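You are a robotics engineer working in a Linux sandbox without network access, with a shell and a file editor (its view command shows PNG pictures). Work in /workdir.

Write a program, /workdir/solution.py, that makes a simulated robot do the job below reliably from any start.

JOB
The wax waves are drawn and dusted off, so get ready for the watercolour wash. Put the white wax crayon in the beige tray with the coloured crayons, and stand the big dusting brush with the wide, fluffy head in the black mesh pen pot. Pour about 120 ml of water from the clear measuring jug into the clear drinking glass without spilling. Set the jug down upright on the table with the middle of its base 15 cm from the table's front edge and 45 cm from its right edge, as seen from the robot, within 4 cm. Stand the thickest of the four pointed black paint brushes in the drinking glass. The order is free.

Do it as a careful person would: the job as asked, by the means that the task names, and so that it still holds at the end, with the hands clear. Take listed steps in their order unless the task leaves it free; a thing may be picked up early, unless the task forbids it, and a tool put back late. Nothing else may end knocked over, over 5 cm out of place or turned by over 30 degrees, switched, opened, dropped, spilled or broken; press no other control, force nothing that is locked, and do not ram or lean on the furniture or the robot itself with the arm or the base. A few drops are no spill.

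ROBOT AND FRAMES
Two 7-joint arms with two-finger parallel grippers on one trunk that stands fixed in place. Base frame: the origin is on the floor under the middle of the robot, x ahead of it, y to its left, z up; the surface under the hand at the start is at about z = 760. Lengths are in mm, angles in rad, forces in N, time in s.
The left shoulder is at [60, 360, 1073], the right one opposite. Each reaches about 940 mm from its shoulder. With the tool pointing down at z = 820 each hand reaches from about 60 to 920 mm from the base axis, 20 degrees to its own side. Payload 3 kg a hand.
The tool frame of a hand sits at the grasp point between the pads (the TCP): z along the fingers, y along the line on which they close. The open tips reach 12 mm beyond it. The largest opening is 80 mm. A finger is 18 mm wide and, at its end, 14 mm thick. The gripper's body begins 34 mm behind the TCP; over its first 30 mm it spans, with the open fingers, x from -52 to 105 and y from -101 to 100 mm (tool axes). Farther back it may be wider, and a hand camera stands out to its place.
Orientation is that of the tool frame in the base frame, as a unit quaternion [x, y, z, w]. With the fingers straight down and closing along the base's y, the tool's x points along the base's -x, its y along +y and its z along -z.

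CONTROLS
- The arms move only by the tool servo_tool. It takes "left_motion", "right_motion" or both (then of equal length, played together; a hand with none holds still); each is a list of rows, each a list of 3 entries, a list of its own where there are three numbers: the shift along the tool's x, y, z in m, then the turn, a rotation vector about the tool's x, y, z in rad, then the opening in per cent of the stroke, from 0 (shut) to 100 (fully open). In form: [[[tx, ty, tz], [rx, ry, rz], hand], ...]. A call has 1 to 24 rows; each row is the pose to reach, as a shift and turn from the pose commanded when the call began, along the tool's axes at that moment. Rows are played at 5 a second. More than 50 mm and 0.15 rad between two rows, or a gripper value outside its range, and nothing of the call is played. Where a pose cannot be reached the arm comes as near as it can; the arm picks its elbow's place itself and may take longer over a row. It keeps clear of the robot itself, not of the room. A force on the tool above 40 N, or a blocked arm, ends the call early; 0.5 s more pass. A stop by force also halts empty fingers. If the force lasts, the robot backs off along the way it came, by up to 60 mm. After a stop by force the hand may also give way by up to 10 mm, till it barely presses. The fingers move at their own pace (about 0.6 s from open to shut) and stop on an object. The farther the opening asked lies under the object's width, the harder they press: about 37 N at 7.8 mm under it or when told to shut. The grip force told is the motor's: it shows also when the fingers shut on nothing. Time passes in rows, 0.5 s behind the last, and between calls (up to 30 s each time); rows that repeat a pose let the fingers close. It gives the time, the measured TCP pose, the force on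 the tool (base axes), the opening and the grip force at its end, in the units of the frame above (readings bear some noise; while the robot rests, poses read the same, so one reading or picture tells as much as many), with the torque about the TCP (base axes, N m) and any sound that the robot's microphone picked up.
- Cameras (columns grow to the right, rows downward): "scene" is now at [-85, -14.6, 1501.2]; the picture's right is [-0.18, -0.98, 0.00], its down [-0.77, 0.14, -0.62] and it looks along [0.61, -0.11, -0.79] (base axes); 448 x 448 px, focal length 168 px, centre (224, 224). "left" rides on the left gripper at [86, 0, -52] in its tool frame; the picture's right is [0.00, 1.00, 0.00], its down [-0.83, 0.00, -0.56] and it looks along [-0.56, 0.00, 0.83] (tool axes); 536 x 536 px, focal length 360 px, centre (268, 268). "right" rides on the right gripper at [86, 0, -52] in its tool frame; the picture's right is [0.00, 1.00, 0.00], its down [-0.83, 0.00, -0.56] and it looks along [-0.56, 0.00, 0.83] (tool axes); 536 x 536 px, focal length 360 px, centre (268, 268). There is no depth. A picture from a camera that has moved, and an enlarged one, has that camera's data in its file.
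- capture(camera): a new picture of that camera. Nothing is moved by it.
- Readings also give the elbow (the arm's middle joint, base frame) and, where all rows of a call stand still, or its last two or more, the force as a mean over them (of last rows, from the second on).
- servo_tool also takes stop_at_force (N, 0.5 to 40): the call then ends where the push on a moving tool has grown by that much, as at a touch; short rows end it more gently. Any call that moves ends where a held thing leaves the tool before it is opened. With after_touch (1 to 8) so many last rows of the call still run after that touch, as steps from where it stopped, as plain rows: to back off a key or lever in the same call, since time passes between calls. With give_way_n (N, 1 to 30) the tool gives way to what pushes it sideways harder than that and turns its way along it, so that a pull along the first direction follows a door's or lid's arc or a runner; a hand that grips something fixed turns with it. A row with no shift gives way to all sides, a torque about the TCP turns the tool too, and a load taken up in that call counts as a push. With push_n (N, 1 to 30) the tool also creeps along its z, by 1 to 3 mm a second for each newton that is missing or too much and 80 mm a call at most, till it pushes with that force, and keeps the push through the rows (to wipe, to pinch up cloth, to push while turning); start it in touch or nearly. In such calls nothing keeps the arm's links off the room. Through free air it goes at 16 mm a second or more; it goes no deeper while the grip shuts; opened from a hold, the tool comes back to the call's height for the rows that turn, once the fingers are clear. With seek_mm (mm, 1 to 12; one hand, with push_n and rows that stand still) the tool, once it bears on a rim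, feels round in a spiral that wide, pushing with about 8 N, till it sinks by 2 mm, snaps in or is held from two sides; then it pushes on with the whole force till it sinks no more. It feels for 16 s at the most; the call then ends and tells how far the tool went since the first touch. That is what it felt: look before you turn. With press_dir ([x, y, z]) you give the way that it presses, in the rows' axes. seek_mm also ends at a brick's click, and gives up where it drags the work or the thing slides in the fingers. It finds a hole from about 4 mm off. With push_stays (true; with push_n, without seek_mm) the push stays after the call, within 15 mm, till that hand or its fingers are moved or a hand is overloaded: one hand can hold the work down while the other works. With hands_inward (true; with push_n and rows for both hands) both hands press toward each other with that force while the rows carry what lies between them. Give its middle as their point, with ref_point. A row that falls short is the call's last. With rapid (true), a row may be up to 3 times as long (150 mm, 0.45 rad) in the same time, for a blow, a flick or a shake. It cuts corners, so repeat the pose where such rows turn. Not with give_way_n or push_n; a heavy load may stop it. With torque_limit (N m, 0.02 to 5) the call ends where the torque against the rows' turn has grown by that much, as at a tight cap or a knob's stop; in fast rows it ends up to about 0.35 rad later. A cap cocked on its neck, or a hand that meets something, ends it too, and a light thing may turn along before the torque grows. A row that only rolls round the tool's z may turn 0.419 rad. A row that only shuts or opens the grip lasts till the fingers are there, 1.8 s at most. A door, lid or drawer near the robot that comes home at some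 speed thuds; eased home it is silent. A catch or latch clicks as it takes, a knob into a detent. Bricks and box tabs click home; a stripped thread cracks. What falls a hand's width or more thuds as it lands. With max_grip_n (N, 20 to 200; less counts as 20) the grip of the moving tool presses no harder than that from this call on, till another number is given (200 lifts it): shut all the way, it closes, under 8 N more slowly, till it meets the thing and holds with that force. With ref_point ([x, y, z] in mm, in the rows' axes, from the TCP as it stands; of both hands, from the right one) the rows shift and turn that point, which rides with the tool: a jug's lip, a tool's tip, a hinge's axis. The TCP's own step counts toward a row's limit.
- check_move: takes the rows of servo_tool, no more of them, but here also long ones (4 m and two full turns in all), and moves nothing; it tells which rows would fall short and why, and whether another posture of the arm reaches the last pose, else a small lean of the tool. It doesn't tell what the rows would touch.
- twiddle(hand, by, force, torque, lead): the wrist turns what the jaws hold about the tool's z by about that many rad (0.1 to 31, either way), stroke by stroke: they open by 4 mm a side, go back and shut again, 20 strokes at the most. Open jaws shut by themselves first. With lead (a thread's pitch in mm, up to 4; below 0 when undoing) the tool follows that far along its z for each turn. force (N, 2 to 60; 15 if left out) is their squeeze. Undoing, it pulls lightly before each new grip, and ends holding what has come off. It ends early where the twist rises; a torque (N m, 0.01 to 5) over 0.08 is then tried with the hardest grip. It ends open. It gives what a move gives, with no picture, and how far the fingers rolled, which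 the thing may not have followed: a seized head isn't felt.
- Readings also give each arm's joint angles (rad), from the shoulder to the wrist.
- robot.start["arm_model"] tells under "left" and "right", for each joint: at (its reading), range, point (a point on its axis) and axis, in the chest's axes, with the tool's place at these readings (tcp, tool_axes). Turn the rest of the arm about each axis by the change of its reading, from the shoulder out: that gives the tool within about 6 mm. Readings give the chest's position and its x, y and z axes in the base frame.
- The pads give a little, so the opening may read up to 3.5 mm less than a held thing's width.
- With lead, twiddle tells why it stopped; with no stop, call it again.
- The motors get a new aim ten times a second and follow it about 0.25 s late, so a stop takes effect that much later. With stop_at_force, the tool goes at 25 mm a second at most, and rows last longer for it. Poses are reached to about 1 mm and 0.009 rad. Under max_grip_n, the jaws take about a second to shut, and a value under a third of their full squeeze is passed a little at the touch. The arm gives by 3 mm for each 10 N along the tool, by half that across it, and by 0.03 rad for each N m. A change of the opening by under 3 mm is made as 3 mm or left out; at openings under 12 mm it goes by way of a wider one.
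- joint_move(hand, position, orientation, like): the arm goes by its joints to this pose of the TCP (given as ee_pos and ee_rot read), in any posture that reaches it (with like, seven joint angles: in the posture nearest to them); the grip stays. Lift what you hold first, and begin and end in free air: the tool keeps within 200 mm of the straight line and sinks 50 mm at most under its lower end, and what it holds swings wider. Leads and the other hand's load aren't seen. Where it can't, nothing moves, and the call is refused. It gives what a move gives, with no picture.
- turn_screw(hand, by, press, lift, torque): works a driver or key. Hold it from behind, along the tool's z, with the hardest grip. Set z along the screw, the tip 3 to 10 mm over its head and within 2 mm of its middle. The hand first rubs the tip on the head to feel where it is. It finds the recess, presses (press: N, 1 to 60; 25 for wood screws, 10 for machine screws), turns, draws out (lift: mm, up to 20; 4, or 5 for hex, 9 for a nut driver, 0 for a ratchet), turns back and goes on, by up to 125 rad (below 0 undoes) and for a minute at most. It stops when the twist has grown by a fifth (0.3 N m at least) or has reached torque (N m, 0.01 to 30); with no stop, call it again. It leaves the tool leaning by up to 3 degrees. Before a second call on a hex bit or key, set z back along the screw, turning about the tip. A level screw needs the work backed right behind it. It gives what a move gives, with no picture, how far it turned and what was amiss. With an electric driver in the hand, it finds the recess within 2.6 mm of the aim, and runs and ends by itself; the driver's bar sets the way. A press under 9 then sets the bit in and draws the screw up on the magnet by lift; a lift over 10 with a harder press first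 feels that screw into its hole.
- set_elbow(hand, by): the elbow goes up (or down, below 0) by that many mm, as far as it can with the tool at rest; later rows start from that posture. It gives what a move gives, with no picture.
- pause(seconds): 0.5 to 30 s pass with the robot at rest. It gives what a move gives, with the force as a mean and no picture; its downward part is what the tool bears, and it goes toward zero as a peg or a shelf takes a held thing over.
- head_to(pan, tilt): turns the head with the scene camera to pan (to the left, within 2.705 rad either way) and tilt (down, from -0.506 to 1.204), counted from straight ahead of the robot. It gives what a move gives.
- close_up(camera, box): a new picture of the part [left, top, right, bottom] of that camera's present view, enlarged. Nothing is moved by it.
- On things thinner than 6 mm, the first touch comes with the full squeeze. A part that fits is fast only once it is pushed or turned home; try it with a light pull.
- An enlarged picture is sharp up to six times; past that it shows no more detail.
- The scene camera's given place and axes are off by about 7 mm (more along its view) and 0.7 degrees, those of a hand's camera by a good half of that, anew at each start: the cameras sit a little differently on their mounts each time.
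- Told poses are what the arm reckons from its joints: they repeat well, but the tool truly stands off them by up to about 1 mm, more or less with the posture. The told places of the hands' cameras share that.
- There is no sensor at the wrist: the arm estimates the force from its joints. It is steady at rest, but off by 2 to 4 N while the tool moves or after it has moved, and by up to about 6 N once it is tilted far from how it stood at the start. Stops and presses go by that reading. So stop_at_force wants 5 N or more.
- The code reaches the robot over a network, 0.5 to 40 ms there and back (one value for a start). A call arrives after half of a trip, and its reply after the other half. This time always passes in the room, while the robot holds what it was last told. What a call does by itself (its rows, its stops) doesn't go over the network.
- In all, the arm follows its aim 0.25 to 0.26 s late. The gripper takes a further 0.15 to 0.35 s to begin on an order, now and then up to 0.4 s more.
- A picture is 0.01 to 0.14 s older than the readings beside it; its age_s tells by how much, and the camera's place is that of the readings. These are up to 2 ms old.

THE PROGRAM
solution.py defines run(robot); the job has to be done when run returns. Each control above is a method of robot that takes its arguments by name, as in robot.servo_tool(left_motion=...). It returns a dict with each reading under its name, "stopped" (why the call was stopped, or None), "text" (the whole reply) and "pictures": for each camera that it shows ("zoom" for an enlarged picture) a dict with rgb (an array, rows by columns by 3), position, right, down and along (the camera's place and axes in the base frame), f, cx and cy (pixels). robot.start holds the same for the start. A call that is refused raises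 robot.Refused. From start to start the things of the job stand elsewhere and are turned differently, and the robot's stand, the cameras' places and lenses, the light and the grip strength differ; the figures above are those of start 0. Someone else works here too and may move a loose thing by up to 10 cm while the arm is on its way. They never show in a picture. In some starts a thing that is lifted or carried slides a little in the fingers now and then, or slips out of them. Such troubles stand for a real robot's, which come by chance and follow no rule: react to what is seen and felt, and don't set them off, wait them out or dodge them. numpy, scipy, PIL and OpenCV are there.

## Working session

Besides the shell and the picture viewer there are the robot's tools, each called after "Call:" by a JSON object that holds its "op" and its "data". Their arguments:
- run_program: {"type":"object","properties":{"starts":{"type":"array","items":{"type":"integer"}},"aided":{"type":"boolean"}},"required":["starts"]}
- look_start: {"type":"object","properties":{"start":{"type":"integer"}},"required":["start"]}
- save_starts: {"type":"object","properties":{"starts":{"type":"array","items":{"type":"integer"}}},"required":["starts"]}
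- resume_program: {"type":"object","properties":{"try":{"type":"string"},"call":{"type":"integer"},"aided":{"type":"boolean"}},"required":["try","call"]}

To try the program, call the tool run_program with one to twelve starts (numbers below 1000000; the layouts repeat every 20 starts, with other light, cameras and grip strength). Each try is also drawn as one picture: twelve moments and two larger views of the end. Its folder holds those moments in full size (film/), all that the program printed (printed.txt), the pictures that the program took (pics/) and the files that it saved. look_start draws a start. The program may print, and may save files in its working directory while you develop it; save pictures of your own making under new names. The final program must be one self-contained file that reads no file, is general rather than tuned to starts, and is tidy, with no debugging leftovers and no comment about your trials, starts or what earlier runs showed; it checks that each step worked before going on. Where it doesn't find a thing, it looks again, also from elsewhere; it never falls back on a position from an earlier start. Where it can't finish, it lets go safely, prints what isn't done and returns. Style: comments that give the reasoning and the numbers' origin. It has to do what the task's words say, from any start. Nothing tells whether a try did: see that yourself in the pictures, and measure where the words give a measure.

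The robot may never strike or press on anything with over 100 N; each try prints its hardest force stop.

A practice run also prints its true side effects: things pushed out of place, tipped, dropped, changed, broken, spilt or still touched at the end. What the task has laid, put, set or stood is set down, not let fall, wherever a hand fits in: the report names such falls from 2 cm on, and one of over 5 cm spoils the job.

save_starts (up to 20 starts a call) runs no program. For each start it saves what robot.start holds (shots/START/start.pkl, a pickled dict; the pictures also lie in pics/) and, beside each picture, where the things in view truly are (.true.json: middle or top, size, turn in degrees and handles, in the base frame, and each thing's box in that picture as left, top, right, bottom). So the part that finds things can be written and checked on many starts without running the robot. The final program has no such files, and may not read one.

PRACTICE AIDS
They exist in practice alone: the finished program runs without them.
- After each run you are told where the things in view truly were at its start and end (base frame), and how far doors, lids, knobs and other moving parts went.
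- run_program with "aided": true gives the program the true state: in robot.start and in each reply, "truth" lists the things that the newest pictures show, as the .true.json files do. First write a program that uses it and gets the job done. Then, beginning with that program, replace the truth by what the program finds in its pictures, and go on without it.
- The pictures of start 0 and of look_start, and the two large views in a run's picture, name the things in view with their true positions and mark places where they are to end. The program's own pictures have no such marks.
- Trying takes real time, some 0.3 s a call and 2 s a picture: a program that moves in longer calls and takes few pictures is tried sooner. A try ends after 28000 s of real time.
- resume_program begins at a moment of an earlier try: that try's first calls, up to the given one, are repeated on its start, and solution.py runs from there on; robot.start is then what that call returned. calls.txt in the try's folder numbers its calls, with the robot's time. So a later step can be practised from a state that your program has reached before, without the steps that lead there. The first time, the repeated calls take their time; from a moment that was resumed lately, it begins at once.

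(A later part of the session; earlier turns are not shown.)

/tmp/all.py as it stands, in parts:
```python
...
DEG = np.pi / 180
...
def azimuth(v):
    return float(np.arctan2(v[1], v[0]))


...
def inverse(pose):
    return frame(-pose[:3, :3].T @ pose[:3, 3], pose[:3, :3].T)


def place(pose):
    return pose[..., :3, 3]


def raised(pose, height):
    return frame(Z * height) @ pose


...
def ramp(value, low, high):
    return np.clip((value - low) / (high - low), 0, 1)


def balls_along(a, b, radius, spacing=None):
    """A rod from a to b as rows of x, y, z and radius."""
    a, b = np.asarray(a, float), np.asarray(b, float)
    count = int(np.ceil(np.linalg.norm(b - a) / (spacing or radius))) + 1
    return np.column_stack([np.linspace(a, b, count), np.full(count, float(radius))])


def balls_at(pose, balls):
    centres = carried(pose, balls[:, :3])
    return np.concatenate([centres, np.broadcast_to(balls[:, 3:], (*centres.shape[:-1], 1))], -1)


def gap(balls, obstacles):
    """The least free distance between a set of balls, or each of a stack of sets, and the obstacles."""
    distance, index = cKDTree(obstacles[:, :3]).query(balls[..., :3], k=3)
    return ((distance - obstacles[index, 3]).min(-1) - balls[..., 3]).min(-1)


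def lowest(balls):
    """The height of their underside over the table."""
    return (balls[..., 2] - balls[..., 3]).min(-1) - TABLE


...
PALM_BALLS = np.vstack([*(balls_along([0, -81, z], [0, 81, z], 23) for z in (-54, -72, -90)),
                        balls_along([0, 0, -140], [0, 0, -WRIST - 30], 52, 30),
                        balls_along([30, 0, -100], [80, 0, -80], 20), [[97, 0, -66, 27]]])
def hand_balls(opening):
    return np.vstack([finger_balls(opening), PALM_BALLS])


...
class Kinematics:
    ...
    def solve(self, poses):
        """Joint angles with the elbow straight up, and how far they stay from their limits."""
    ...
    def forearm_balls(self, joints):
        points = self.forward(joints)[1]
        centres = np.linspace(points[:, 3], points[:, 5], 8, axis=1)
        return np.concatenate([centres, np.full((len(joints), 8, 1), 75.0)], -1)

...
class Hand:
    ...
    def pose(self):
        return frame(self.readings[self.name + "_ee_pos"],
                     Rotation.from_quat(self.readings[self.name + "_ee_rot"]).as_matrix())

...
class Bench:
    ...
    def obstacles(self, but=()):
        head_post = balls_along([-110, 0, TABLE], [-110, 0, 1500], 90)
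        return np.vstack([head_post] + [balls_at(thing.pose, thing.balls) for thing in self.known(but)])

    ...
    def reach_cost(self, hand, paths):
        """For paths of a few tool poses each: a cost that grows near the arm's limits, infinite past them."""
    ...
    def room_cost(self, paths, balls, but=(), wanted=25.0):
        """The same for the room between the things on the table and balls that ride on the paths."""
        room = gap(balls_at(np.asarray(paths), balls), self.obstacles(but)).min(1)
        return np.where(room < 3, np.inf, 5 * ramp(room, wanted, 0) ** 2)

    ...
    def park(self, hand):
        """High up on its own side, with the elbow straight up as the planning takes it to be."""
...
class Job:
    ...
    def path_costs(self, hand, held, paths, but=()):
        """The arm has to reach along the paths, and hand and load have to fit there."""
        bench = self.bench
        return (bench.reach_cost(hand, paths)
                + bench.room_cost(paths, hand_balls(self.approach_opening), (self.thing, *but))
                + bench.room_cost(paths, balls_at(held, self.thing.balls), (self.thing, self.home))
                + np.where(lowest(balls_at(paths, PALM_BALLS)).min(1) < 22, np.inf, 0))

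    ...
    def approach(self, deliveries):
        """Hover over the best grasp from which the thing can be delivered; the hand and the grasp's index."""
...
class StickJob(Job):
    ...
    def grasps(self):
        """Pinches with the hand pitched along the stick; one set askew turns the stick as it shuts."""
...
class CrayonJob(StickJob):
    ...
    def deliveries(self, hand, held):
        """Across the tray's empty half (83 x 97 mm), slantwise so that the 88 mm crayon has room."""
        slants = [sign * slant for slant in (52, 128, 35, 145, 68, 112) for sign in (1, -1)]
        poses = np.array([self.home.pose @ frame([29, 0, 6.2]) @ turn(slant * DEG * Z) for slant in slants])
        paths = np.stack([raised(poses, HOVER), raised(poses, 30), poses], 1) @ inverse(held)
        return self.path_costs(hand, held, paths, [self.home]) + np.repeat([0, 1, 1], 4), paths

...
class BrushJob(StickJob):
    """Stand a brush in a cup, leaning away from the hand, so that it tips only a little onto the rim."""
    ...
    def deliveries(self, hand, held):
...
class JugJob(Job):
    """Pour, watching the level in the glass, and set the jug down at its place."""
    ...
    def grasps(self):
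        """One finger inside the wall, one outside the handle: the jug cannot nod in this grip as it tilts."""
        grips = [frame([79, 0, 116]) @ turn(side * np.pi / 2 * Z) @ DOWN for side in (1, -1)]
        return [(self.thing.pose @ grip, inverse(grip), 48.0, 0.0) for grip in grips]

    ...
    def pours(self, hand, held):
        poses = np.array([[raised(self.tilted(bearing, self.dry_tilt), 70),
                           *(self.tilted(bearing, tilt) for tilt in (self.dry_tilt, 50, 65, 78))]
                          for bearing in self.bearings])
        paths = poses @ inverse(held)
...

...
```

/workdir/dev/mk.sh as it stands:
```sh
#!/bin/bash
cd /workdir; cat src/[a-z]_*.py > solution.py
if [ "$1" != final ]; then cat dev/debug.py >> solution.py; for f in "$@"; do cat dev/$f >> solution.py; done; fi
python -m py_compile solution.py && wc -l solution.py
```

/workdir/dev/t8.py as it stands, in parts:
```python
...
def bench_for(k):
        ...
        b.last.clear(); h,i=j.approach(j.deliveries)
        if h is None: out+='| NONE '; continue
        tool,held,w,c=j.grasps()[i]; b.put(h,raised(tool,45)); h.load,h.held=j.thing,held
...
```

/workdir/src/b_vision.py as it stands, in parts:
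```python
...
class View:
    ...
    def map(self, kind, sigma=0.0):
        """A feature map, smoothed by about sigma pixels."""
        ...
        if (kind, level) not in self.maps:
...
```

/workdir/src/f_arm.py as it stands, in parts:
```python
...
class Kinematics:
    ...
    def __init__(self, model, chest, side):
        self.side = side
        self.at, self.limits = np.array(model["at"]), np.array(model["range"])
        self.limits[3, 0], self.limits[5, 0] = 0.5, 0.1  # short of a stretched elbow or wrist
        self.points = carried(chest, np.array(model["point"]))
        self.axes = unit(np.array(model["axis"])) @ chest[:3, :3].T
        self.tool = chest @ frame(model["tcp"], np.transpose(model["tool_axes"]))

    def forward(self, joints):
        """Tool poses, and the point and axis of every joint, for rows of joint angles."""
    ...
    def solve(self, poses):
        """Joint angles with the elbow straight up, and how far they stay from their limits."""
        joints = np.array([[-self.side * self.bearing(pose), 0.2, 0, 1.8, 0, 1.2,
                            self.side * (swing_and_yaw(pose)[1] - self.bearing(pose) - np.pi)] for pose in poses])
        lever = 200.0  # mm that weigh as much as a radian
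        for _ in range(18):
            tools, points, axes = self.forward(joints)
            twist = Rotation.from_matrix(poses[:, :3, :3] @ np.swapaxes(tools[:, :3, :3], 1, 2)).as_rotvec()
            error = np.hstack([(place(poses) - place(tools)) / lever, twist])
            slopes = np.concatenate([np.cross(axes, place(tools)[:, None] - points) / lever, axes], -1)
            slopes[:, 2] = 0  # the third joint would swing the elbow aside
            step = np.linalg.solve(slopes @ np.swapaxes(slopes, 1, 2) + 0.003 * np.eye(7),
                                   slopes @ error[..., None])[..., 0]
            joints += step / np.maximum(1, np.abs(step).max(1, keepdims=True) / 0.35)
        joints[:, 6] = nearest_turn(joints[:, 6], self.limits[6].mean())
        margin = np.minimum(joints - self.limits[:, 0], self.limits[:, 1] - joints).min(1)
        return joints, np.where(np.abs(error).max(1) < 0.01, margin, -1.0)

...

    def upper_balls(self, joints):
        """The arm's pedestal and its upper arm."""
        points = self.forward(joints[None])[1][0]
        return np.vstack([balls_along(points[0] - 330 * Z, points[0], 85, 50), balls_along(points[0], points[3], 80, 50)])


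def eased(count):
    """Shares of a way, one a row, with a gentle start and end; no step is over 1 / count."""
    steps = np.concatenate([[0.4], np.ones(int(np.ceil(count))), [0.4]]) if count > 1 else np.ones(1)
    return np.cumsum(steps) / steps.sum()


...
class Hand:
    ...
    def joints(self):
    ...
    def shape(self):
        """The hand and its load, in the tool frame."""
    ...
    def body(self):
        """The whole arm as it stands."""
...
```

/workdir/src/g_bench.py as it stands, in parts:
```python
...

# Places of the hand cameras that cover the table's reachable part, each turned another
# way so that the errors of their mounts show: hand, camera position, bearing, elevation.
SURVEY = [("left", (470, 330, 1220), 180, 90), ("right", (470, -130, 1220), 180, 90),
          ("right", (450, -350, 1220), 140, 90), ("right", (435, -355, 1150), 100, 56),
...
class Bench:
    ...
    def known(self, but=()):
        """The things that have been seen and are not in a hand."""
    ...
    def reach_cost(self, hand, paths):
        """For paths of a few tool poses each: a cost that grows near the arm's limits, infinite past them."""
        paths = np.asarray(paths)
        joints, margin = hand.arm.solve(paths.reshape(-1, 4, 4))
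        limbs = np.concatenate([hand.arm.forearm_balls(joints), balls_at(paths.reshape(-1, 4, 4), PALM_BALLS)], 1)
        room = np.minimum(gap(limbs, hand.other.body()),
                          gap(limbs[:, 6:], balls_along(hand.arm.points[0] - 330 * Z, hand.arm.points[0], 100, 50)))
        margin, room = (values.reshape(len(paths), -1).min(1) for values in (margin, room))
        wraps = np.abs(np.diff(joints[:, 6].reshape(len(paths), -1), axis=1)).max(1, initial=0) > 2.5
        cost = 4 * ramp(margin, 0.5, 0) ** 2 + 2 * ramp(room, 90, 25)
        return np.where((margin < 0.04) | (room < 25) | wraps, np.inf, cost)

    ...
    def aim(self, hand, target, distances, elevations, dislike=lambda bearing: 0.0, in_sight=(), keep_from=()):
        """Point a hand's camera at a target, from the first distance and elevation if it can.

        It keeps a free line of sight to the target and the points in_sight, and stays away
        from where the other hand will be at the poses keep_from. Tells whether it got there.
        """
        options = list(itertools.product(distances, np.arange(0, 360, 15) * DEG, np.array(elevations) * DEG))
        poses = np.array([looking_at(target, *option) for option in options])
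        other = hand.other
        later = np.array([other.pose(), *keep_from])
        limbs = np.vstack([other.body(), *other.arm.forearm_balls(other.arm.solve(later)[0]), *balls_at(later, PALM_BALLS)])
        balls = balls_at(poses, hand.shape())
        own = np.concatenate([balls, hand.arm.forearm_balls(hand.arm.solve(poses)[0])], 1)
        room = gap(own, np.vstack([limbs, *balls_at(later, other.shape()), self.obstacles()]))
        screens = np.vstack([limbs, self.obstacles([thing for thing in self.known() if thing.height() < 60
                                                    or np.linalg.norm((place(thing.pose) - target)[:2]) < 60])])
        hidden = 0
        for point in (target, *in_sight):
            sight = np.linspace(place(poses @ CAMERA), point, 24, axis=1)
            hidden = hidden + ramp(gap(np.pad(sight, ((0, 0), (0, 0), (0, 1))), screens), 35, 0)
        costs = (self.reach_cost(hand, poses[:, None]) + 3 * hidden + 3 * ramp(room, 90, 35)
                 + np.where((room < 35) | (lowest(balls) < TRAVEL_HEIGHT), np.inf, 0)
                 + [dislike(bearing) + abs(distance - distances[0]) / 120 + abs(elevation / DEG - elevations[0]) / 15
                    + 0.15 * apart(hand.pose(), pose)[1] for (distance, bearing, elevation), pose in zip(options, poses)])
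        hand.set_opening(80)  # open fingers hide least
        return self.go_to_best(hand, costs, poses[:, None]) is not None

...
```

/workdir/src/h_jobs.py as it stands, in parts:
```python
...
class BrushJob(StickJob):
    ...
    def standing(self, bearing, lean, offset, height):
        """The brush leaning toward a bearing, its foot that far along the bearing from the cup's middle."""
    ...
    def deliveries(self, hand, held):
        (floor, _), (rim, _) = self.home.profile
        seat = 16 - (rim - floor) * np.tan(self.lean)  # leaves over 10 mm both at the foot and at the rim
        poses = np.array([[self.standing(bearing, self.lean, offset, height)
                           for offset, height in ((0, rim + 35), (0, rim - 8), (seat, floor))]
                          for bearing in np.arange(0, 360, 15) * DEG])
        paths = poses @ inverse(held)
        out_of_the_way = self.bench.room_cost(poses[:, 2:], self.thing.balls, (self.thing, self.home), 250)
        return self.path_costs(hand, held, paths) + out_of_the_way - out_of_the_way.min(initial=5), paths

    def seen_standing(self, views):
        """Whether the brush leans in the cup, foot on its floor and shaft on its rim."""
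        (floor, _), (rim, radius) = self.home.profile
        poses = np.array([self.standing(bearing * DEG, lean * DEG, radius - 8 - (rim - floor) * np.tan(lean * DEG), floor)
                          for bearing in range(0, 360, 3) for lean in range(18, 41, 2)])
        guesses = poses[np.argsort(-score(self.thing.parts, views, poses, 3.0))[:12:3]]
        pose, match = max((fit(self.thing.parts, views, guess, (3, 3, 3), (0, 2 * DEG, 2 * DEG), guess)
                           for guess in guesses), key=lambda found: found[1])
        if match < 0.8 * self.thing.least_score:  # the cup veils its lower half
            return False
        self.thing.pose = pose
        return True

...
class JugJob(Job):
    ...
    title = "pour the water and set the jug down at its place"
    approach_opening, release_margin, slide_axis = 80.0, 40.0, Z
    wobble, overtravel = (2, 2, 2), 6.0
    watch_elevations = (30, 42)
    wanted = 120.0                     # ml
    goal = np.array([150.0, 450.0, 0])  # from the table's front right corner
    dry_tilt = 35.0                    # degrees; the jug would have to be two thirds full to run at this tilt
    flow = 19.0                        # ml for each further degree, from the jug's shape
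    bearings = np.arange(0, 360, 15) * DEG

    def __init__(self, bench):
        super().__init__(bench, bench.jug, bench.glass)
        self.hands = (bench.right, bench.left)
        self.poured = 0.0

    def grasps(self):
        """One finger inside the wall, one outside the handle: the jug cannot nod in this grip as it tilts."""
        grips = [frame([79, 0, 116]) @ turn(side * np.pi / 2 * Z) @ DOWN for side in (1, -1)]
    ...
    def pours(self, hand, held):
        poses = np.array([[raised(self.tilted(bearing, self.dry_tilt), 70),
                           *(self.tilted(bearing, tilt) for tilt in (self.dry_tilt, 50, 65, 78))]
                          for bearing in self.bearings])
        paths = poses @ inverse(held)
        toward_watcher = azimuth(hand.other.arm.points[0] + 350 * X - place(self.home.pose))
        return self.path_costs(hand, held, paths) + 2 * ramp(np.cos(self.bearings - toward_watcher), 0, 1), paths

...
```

```bash
cd /workdir/dev; cat > t9.py <<'E'
from t8 import *
for k in (17,4,7,8):
    b=bench_for(k); j=JugJob(b); b.park(b.left); h=b.right
    print(k,'jug',place(b.jug.pose),azimuth(b.jug.pose[:3,0])/DEG,'glass',place(b.glass.pose))
    for tool,held,w,c in j.grasps():
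        P=np.array([[raised(tool,80),tool]]); q,m=h.arm.solve(P[0]); c,p=j.pours(h,held)
        print('  ',q[1],m,b.reach_cost(h,P),b.room_cost(P,hand_balls(80),[b.jug]),{i*15:round(x,1) for i,x in enumerate(c.tolist()) if x<9})
for k in (14,15,2,6):
    b=bench_for(k); print(k,[(t.name,place(inverse(b.brush.pose)@t.pose)[:2].round()) for t in (b.glass,b.pot)])
E
python t9.py
```

```text
17 jug [ 443.48 -416.76  760.  ] 177.0 glass [525. -96. 760.]
   [-0.17 -0.29  0.    3.01 -0.    0.42 -1.69] [0.08 0.03] [inf] [0.] {60: 3.1, 75: 2.2, 90: 1.9, 105: 2.0, 120: 1.9, 135: 1.7, 150: 1.4, 165: 1.0, 180: 0.5, 195: 0.0, 210: 0.0, 225: 0.0, 240: 0.0, 255: 0.0, 270: 0.0, 285: 0.0, 300: 0.0, 315: 0.0, 330: 0.1, 345: 1.3}
   [-0.17 -0.29  0.    3.01 -0.    0.42  1.45] [0.08 0.03] [inf] [0.] {0: 1.7, 180: 3.6, 195: 0.9, 210: 0.0, 225: 0.0, 240: 0.0, 255: 0.0, 270: 0.0, 285: 0.0, 300: 0.0, 315: 0.0, 330: 0.0, 345: 0.5}
4 jug [ 443.14 -223.87  760.  ] -155.0 glass [ 261. -115.  760.]
   [ 0.32 -0.23  0.    2.95  0.    0.42 -1.69] [0.13 0.08] [4.33] [0.] {120: 5.0, 135: 3.9, 150: 3.7, 165: 3.5, 180: 3.5, 195: 3.4, 210: 3.5, 225: 4.1, 240: 4.0, 255: 3.3, 270: 3.4, 285: 3.5, 300: 3.5, 315: 3.2, 330: 2.9, 345: 4.1}
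   [ 0.32 -0.23  0.    2.95  0.    0.42  1.45] [0.13 0.08] [4.33] [0.] {210: 3.5, 225: 4.1, 240: 4.0, 255: 3.3, 270: 3.4, 285: 3.5, 300: 3.5, 315: 3.2, 330: 2.9, 345: 4.1}
7 jug [ 398.28 -185.52  760.  ] 170.0 glass [443.  85. 760.]
   [ 0.63 -0.25  0.    2.97  0.    0.42 -0.77] [0.12 0.07] [4.78] [0.] {0: 1.1, 75: 3.9, 90: 3.1, 105: 2.3, 120: 1.8, 135: 1.6, 150: 1.2, 165: 0.7, 180: 0.2, 195: 0.0, 210: 0.3, 240: 2.2, 255: 1.3, 270: 0.9, 285: 0.0, 300: 0.0, 315: 0.0, 330: 0.0, 345: 0.0}
   [ 0.63 -0.25  0.    2.97  0.    0.42 -3.91] [-0.27 -0.27] [inf] [0.] {0: 0.1, 15: 1.1, 30: 3.9, 210: 2.7, 240: 2.2, 255: 1.3, 270: 0.9, 285: 0.0, 300: 0.0, 315: 0.0, 330: 0.0, 345: 0.0}
8 jug [ 377.74 -424.44  760.  ] 85.0 glass [432. -79. 760.]
   [ 0.04 -0.24  0.    2.96  0.    0.42  0.13] [0.13 0.08] [4.54] [0.] {0: 2.3, 60: 4.9, 75: 3.3, 90: 2.3, 105: 2.0, 120: 1.8, 135: 1.5, 150: 1.1, 165: 0.6, 180: 0.1, 195: 0.0, 210: 0.0, 225: 0.0, 240: 0.0, 255: 0.0, 270: 0.0, 285: 0.0, 300: 0.0, 315: 0.0, 330: 0.0, 345: 0.3}
   [ 0.04 -0.24  0.    2.96  0.    0.42 -3.01] [0.13 0.08] [4.53] [0.] {0: 1.5, 15: 3.8, 195: 1.7, 210: 0.2, 225: 0.0, 240: 0.0, 255: 0.0, 270: 0.0, 285: 0.0, 300: 0.0, 315: 0.0, 330: 0.0, 345: 0.3}
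14 [('glass', array([  91., -266.])), ('pen pot', array([-191.,  -30.]))]
15 [('glass', array([ 142., -201.])), ('pen pot', array([-191.,  -30.]))]
2 [('glass', array([-61., 247.])), ('pen pot', array([208.,  30.]))]
6 [('glass', array([170., -79.])), ('pen pot', array([-191.,  -30.]))]
```

```bash
cd /workdir/dev; python - <<'E'
s=open('../src/f_arm.py').read()
s=s.replace('''        margin = np.minimum(joints - self.limits[:, 0], self.limits[:, 1] - joints).min(1)
''','''        leeway = [1, 1, 1, 3, 1, 1, 1]  # a nearly folded elbow still works well
        margin = np.minimum(joints - self.limits[:, 0], (self.limits[:, 1] - joints) * leeway).min(1)
''')
open('../src/f_arm.py','w').write(s)
s=open('t8.py').read()
s=s.replace("out+='| NONE '; continue","out+=f'| NONE {b.last} {place(b.left.pose())} {gap(balls_at(b.left.pose(),b.left.shape()),b.obstacles()):.0f} low {lowest(balls_at(b.left.pose(),b.left.shape())):.0f}'; continue")
open('t8.py','w').write(s)
E
python t8.py 14 18
```

```text
14 | l s1 t15 [0.7, 0.0, 6.2]| l s40 t25 [3.0, 0.1, 1.8]| r s79 t0 [0.0, 0.0, 0.3] A180 cam75[0.0, 0.6]| NONE [-1, -1] [ 430.  440. 1130.] 272 low 357 2s
15 | l s-5 t15 [0.6, 0.0, 6.6]| l s42 t45 [3.4, 0.0, 4.1]| r s79 t0 [0.7, 0.0, 0.4] A285 cam30[0.4, 1.1]| NONE [-1, -1] [ 430.  440. 1130.] 222 low 357 3s
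16 | l s4 t25 [1.3, 0.0, 6.2]| l s47 t25 [5.2, 0.3, 2.5]| r s79 t0 [0.3, 0.0, 0.7] A225 cam105[0.1, 1.4]| l s-22 t15 [0.6, 0.2, 2.5] 3s
17 | l s7 t35 [1.4, 0.0, 6.4]| l s40 t25 [0.5, 0.1, 1.9]| NONE [-1, -1] [ 430.  440. 1130.] 211 low 357| l s-25 t25 [0.3, 0.0, 1.4] 2s
```

```bash
cd /workdir/dev; cat > t9.py <<'E'
from t8 import *
b=bench_for(17); j=JugJob(b); b.park(b.left); h=b.right
tool,held,w,c=j.grasps()[0]; P=np.array([raised(tool,80),tool]); q,m=h.arm.solve(P); print(m)
ped=balls_along(h.arm.points[0]-330*Z,h.arm.points[0],100,50)
print([round(gap(x[None],ped)) for x in h.arm.forearm_balls(q)[1]],gap(balls_at(P,PALM_BALLS),ped))
b=bench_for(14); j=BrushJob(b,b.duster,b.pot,-99,(38,48,14)); h,i=j.approach(j.deliveries); held=j.grasps()[i][1]; c,p=j.deliveries(h,held); print(c, j.path_costs(h,held,p)); 
b.duster.pose=p[c.argmin()][-1]@held
j=BrushJob(b,b.brush,b.glass,113,(-20,-5,-35,-50,-65)); b.park(b.left); b.park(b.right)
tools,helds,_,costs=map(np.array,zip(*j.grasps())); i=costs.argmin(); P=np.array([[raised(tools[i],80),tools[i]]])
print(b.room_cost(P,hand_balls(50),[b.brush]),b.reach_cost(b.left,P),j.deliveries(b.left,helds[i])[0],place(b.glass.pose))
E
python t9.py
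```

```text
[0.24 0.08]
[152, 107, 67, 35, 15, 9, 21, 46] [105.86 105.86]
[ inf  inf 3.54 3.64  inf  inf  inf  inf  inf  inf  inf 2.23 0.67 0.37 0.26 0.18 0.12 0.1  0.08 0.07 0.07 0.09 0.81 2.67] [ inf  inf 3.17 3.14  inf  inf  inf  inf  inf  inf  inf 1.64 0.25 0.07 0.07 0.07 0.07 0.07 0.07 0.07 0.07 0.08 0.79 2.61]
[inf] [0.] [ inf  inf  inf  inf  inf  inf  inf  inf 1.76 0.57 0.23 0.31 0.37 0.41 0.43 0.42 0.38 0.32 0.25 0.37 1.85  inf  inf  inf] [404. 158. 760.]
```

```bash
cd /workdir/dev; python - <<'E'
s=open('../src/g_bench.py').read()
s=s.replace('''        limbs = np.concatenate([hand.arm.forearm_balls(joints), balls_at(paths.reshape(-1, 4, 4), PALM_BALLS)], 1)
        room = np.minimum(gap(limbs, hand.other.body()),
                          gap(limbs[:, 6:], balls_along(hand.arm.points[0] - 330 * Z, hand.arm.points[0], 100, 50)))
''','''        palm = balls_at(paths.reshape(-1, 4, 4), PALM_BALLS)
        room = np.minimum(gap(np.concatenate([hand.arm.forearm_balls(joints), palm], 1), hand.other.body()),
                          gap(palm, hand.arm.pedestal))
''')
s=s.replace("screens), 35, 0)","screens), 30, -25)").replace("3 * hidden","4 * hidden")
open('../src/g_bench.py','w').write(s)
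s=open('../src/f_arm.py').read()
a=s.index('    def upper_balls'); b=s.index('def eased')
s=s[:a]+'''    def upper_balls(self, joints):
        points = self.forward(joints[None])[1][0]
        return np.vstack([self.pedestal, balls_along(points[0], points[3], 80, 50)])


'''+s[b:]
s=s.replace('''np.transpose(model["tool_axes"]))
''','''np.transpose(model["tool_axes"]))
        self.pedestal = balls_along(self.points[0] - 330 * Z, self.points[0], 90, 50)
''')
open('../src/f_arm.py','w').write(s)
s=open('../src/h_jobs.py').read()
a=s.index('        poses = np.array([[self.standing(bearing, self.lean, offset'); b=s.index('    def seen_standing')
s=s[:a]+'''        poses = np.array([[self.standing(bearing, self.lean, offset, height)
                           for offset, height in ((0, rim + 35), (0, rim - 8), (seat, floor))] for bearing in BEARINGS])
        paths = poses @ inverse(held)
        costs = self.path_costs(hand, held, paths)
        for later in {self.bench.brush, self.bench.glass} & set(self.bench.known([self.thing, self.home])):
            way = place(later.pose) - place(self.home.pose)  # do not lean over where a hand has yet to work
            costs += 5 * ramp(np.cos(BEARINGS - azimuth(way)), -0.5, 1) * ramp(np.linalg.norm(way), 420, 200)
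        return costs, paths

'''+s[b:]
s=s.replace("    bearings = np.arange(0, 360, 15) * DEG\n","").replace("self.bearings","BEARINGS")
open('../src/h_jobs.py','w').write(s)
s=open('../src/g_bench.py').read().replace("np.arange(0, 360, 15) * DEG","BEARINGS").replace("\n\n# Places of the hand","\nBEARINGS = np.arange(0, 360, 15) * DEG\n\n# Places of the hand"); open('../src/g_bench.py','w').write(s)
E
python t8.py 14 18; ./mk.sh
```

```text
14 | l s1 t15 [0.7, 0.0, 5.8]| l s40 t25 [5.2, 2.3, 0.9]| r s79 t0 [0.0, 0.0, 0.3] A180 cam75[0.0, 0.5]| NONE [-1, -1] [ 430.  440. 1130.] 223 low 357 3s
15 | l s-5 t15 [0.6, 0.0, 4.7]| l s42 t45 [3.4, 0.7, 4.9]| r s79 t0 [0.4, 0.0, 0.4] A285 cam45[0.4, 1.1]| NONE [-1, -1] [ 430.  440. 1130.] 193 low 357 3s
16 | l s4 t25 [1.3, 0.0, 5.0]| l s47 t25 [5.2, 0.3, 6.4]| r s79 t0 [0.3, 0.0, 0.2] A225 cam105[0.1, 1.4]| l s-22 t15 [0.6, 0.2, 1.8] 3s
17 | l s7 t35 [1.4, 0.0, 5.2]| l s40 t25 [1.6, 1.2, 0.9]| r s79 t0 [2.8, 0.0, 0.2] A225 cam105[0.1, 1.4]| l s-25 t25 [0.3, 0.0, 0.4] 3s
1561 solution.py
```

Call:
{"op": "run_program", "data": {"starts": [40,51]}}

```text
start 40: the program ran to its end; ended at 378 s after 218 calls; force stops 0; side effects: none; picture: runs/011_start40/film.png
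truly, at the start (base frame, mm): white wax crayon middle [786.0, 155.0, 768.0], turned 93.0 degrees; crayon tray top [469.0, 221.0, 762.0], turned 151.0 degrees; soft dusting brush middle [346.0, 239.0, 770.0], turned -92.0 degrees; pen pot top [590.0, 390.0, 764.0], turned -90.0 degrees; measuring jug middle [465.0, -300.0, 832.0], turned -87.0 degrees; brush glass middle [434.0, 66.0, 806.0], turned -30.0 degrees; front of the craft table top [455.0, 100.0, 760.0], turned -90.0 degrees; thick paint brush middle [632.0, 86.0, 766.0], turned 81.0 degrees; brush glass top [434.0, 66.0, 772.0], turned -30.0 degrees; pen pot middle [590.0, 390.0, 809.0], turned -90.0 degrees; blue wax crayon middle [495.0, 207.0, 766.0], turned -118.0 degrees; red wax crayon middle [505.0, 201.0, 766.0], turned -119.0 degrees; green wax crayon middle [485.0, 212.0, 766.0], turned -119.0 degrees; orange wax crayon middle [515.0, 195.0, 766.0], turned -118.0 degrees; yellow wax crayon middle [525.0, 190.0, 766.0], turned -119.0 degrees; crayon tray middle [469.0, 221.0, 769.0], turned 151.0 degrees
truly, at the end (base frame, mm): white wax crayon middle [443.0, 240.0, 766.0], turned 98.0 degrees; crayon tray top [469.0, 221.0, 762.0], turned 151.0 degrees; soft dusting brush middle [570.0, 389.0, 849.0], turned -180.0 degrees; pen pot top [590.0, 390.0, 764.0], turned -90.0 degrees; measuring jug middle [471.0, -214.0, 832.0], turned -91.0 degrees; brush glass middle [434.0, 66.0, 806.0], turned -30.0 degrees; front of the craft table top [455.0, 100.0, 760.0], turned -90.0 degrees; thick paint brush middle [425.0, 30.0, 861.0], turned 75.0 degrees; pen pot middle [590.0, 390.0, 809.0], turned -90.0 degrees; roll of paper tape middle [645.0, -410.0, 766.0], turned -90.0 degrees; crayon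 tray middle [469.0, 221.0, 769.0], turned 151.0 degrees; green wax crayon middle [485.0, 212.0, 766.0], turned -119.0 degrees; blue wax crayon middle [495.0, 206.0, 766.0], turned -118.0 degrees; red wax crayon middle [505.0, 201.0, 766.0], turned -119.0 degrees; orange wax crayon middle [515.0, 195.0, 766.0], turned -118.0 degrees
truly, parts that move: mixing flap turns from 0 (shut) to 180 (open) degrees: 180 at the start, 180 to 180 on the way, 180 at the end; heat tool switch slides from 0 (shut) to 12 (open) mm: 0 at the start, 0 to 0 on the way, 0 at the end; watercolour tin lid turns from 0 (shut) to 180 (open) degrees: 180 at the start, 180 to 180 on the way, 180 at the end; pan clip slides from 0 (shut) to 1 (open) mm: -0.1 at the start, -0.1 to -0.1 on the way, -0.1 at the end
The glass holds about 119 ml.
The jug stands 152 mm from the front edge and 448 mm from the right one.
All done.
real 1066

start 51: the program ran to its end; ended at 465 s after 1501 calls; force stops 0; side effects: none; picture: runs/011_start51/film.png
truly, at the start (base frame, mm): white wax crayon middle [836.0, 55.0, 768.0], turned 93.0 degrees; crayon tray top [439.0, 293.0, 762.0], turned -91.0 degrees; soft dusting brush middle [394.0, -22.0, 770.0], turned 87.0 degrees; pen pot top [642.0, 315.0, 764.0], turned 92.0 degrees; measuring jug middle [564.0, -221.0, 832.0], turned 94.0 degrees; brush glass middle [483.0, -29.0, 806.0], turned -173.0 degrees; front of the craft table top [505.0, 0.0, 760.0], turned -90.0 degrees; thick paint brush middle [670.0, 99.0, 766.0], turned -90.0 degrees; brush glass top [483.0, -29.0, 772.0], turned -173.0 degrees; pen pot middle [642.0, 315.0, 809.0], turned 92.0 degrees; fine paint brush middle [772.0, 224.0, 763.0], turned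 4.0 degrees; practice card middle [760.0, 390.0, 760.0], turned -86.0 degrees; crayon tray middle [439.0, 293.0, 769.0], turned -91.0 degrees; medium paint brush middle [801.0, 234.0, 765.0], turned 0.0 degrees; thin paint brush middle [792.0, 215.0, 764.0], turned 7.0 degrees; narrow brush towel middle [811.0, 228.0, 760.0], its own corners [[696.0, 266.0, 760.0], [698.0, 186.0, 760.0], [927.0, 191.0, 762.0], [925.0, 270.0, 761.0]], 100% lying open
truly, at the end (base frame, mm): crayon tray top [436.0, 292.0, 762.0], turned -90.0 degrees; soft dusting brush middle [650.0, 334.0, 849.0], turned 64.0 degrees; pen pot top [642.0, 315.0, 764.0], turned 92.0 degrees; measuring jug middle [533.0, -308.0, 832.0], turned -35.0 degrees; brush glass middle [483.0, -29.0, 806.0], turned -173.0 degrees; thick paint brush middle [620.0, 38.0, 766.0], turned -90.0 degrees; crayon tray middle [436.0, 292.0, 769.0], turned -90.0 degrees; pen pot middle [642.0, 315.0, 809.0], turned 92.0 degrees
truly, parts that move: mixing flap turns from 0 (shut) to 180 (open) degrees: 180 at the start, 180 to 180 on the way, 180 at the end; pan clip slides from 0 (shut) to 1 (open) mm: -0.1 at the start, -0.1 to -0.1 on the way, -0.1 at the end; watercolour tin lid turns from 0 (shut) to 180 (open) degrees: 180 at the start, 180 to 180 on the way, 180 at the end
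The glass holds about 121 ml.
The jug stands 148 mm from the front edge and 450 mm from the right one.
Trouble: the thick paint brush could not be lined up.
Trouble: the thick paint brush could not be lined up.
Trouble: the thick paint brush could not be lined up.
Trouble: the thick paint brush could not be lined up.
Trouble: the thick paint brush could not be lined up.
Trouble: the thick paint brush could not be lined up.
Not done: stand the thick paint brush in the glass.
real 3768
```

```bash
cd /workdir; ls; ls runs | tail; wc -l src/*
```

```text
__pycache__
dev
pics
runs
shots
solution.py
src
start0
009_start13
009_start19
009_start9
010_start13
010_start17
010_start19
010_start5
010_start7
011_start40
011_start51
  149 src/a_geometry.py
  273 src/b_vision.py
  116 src/c_things.py
   72 src/d_table.py
   30 src/e_water.py
  177 src/f_arm.py
  206 src/g_bench.py
  501 src/h_jobs.py
 1524 total
```

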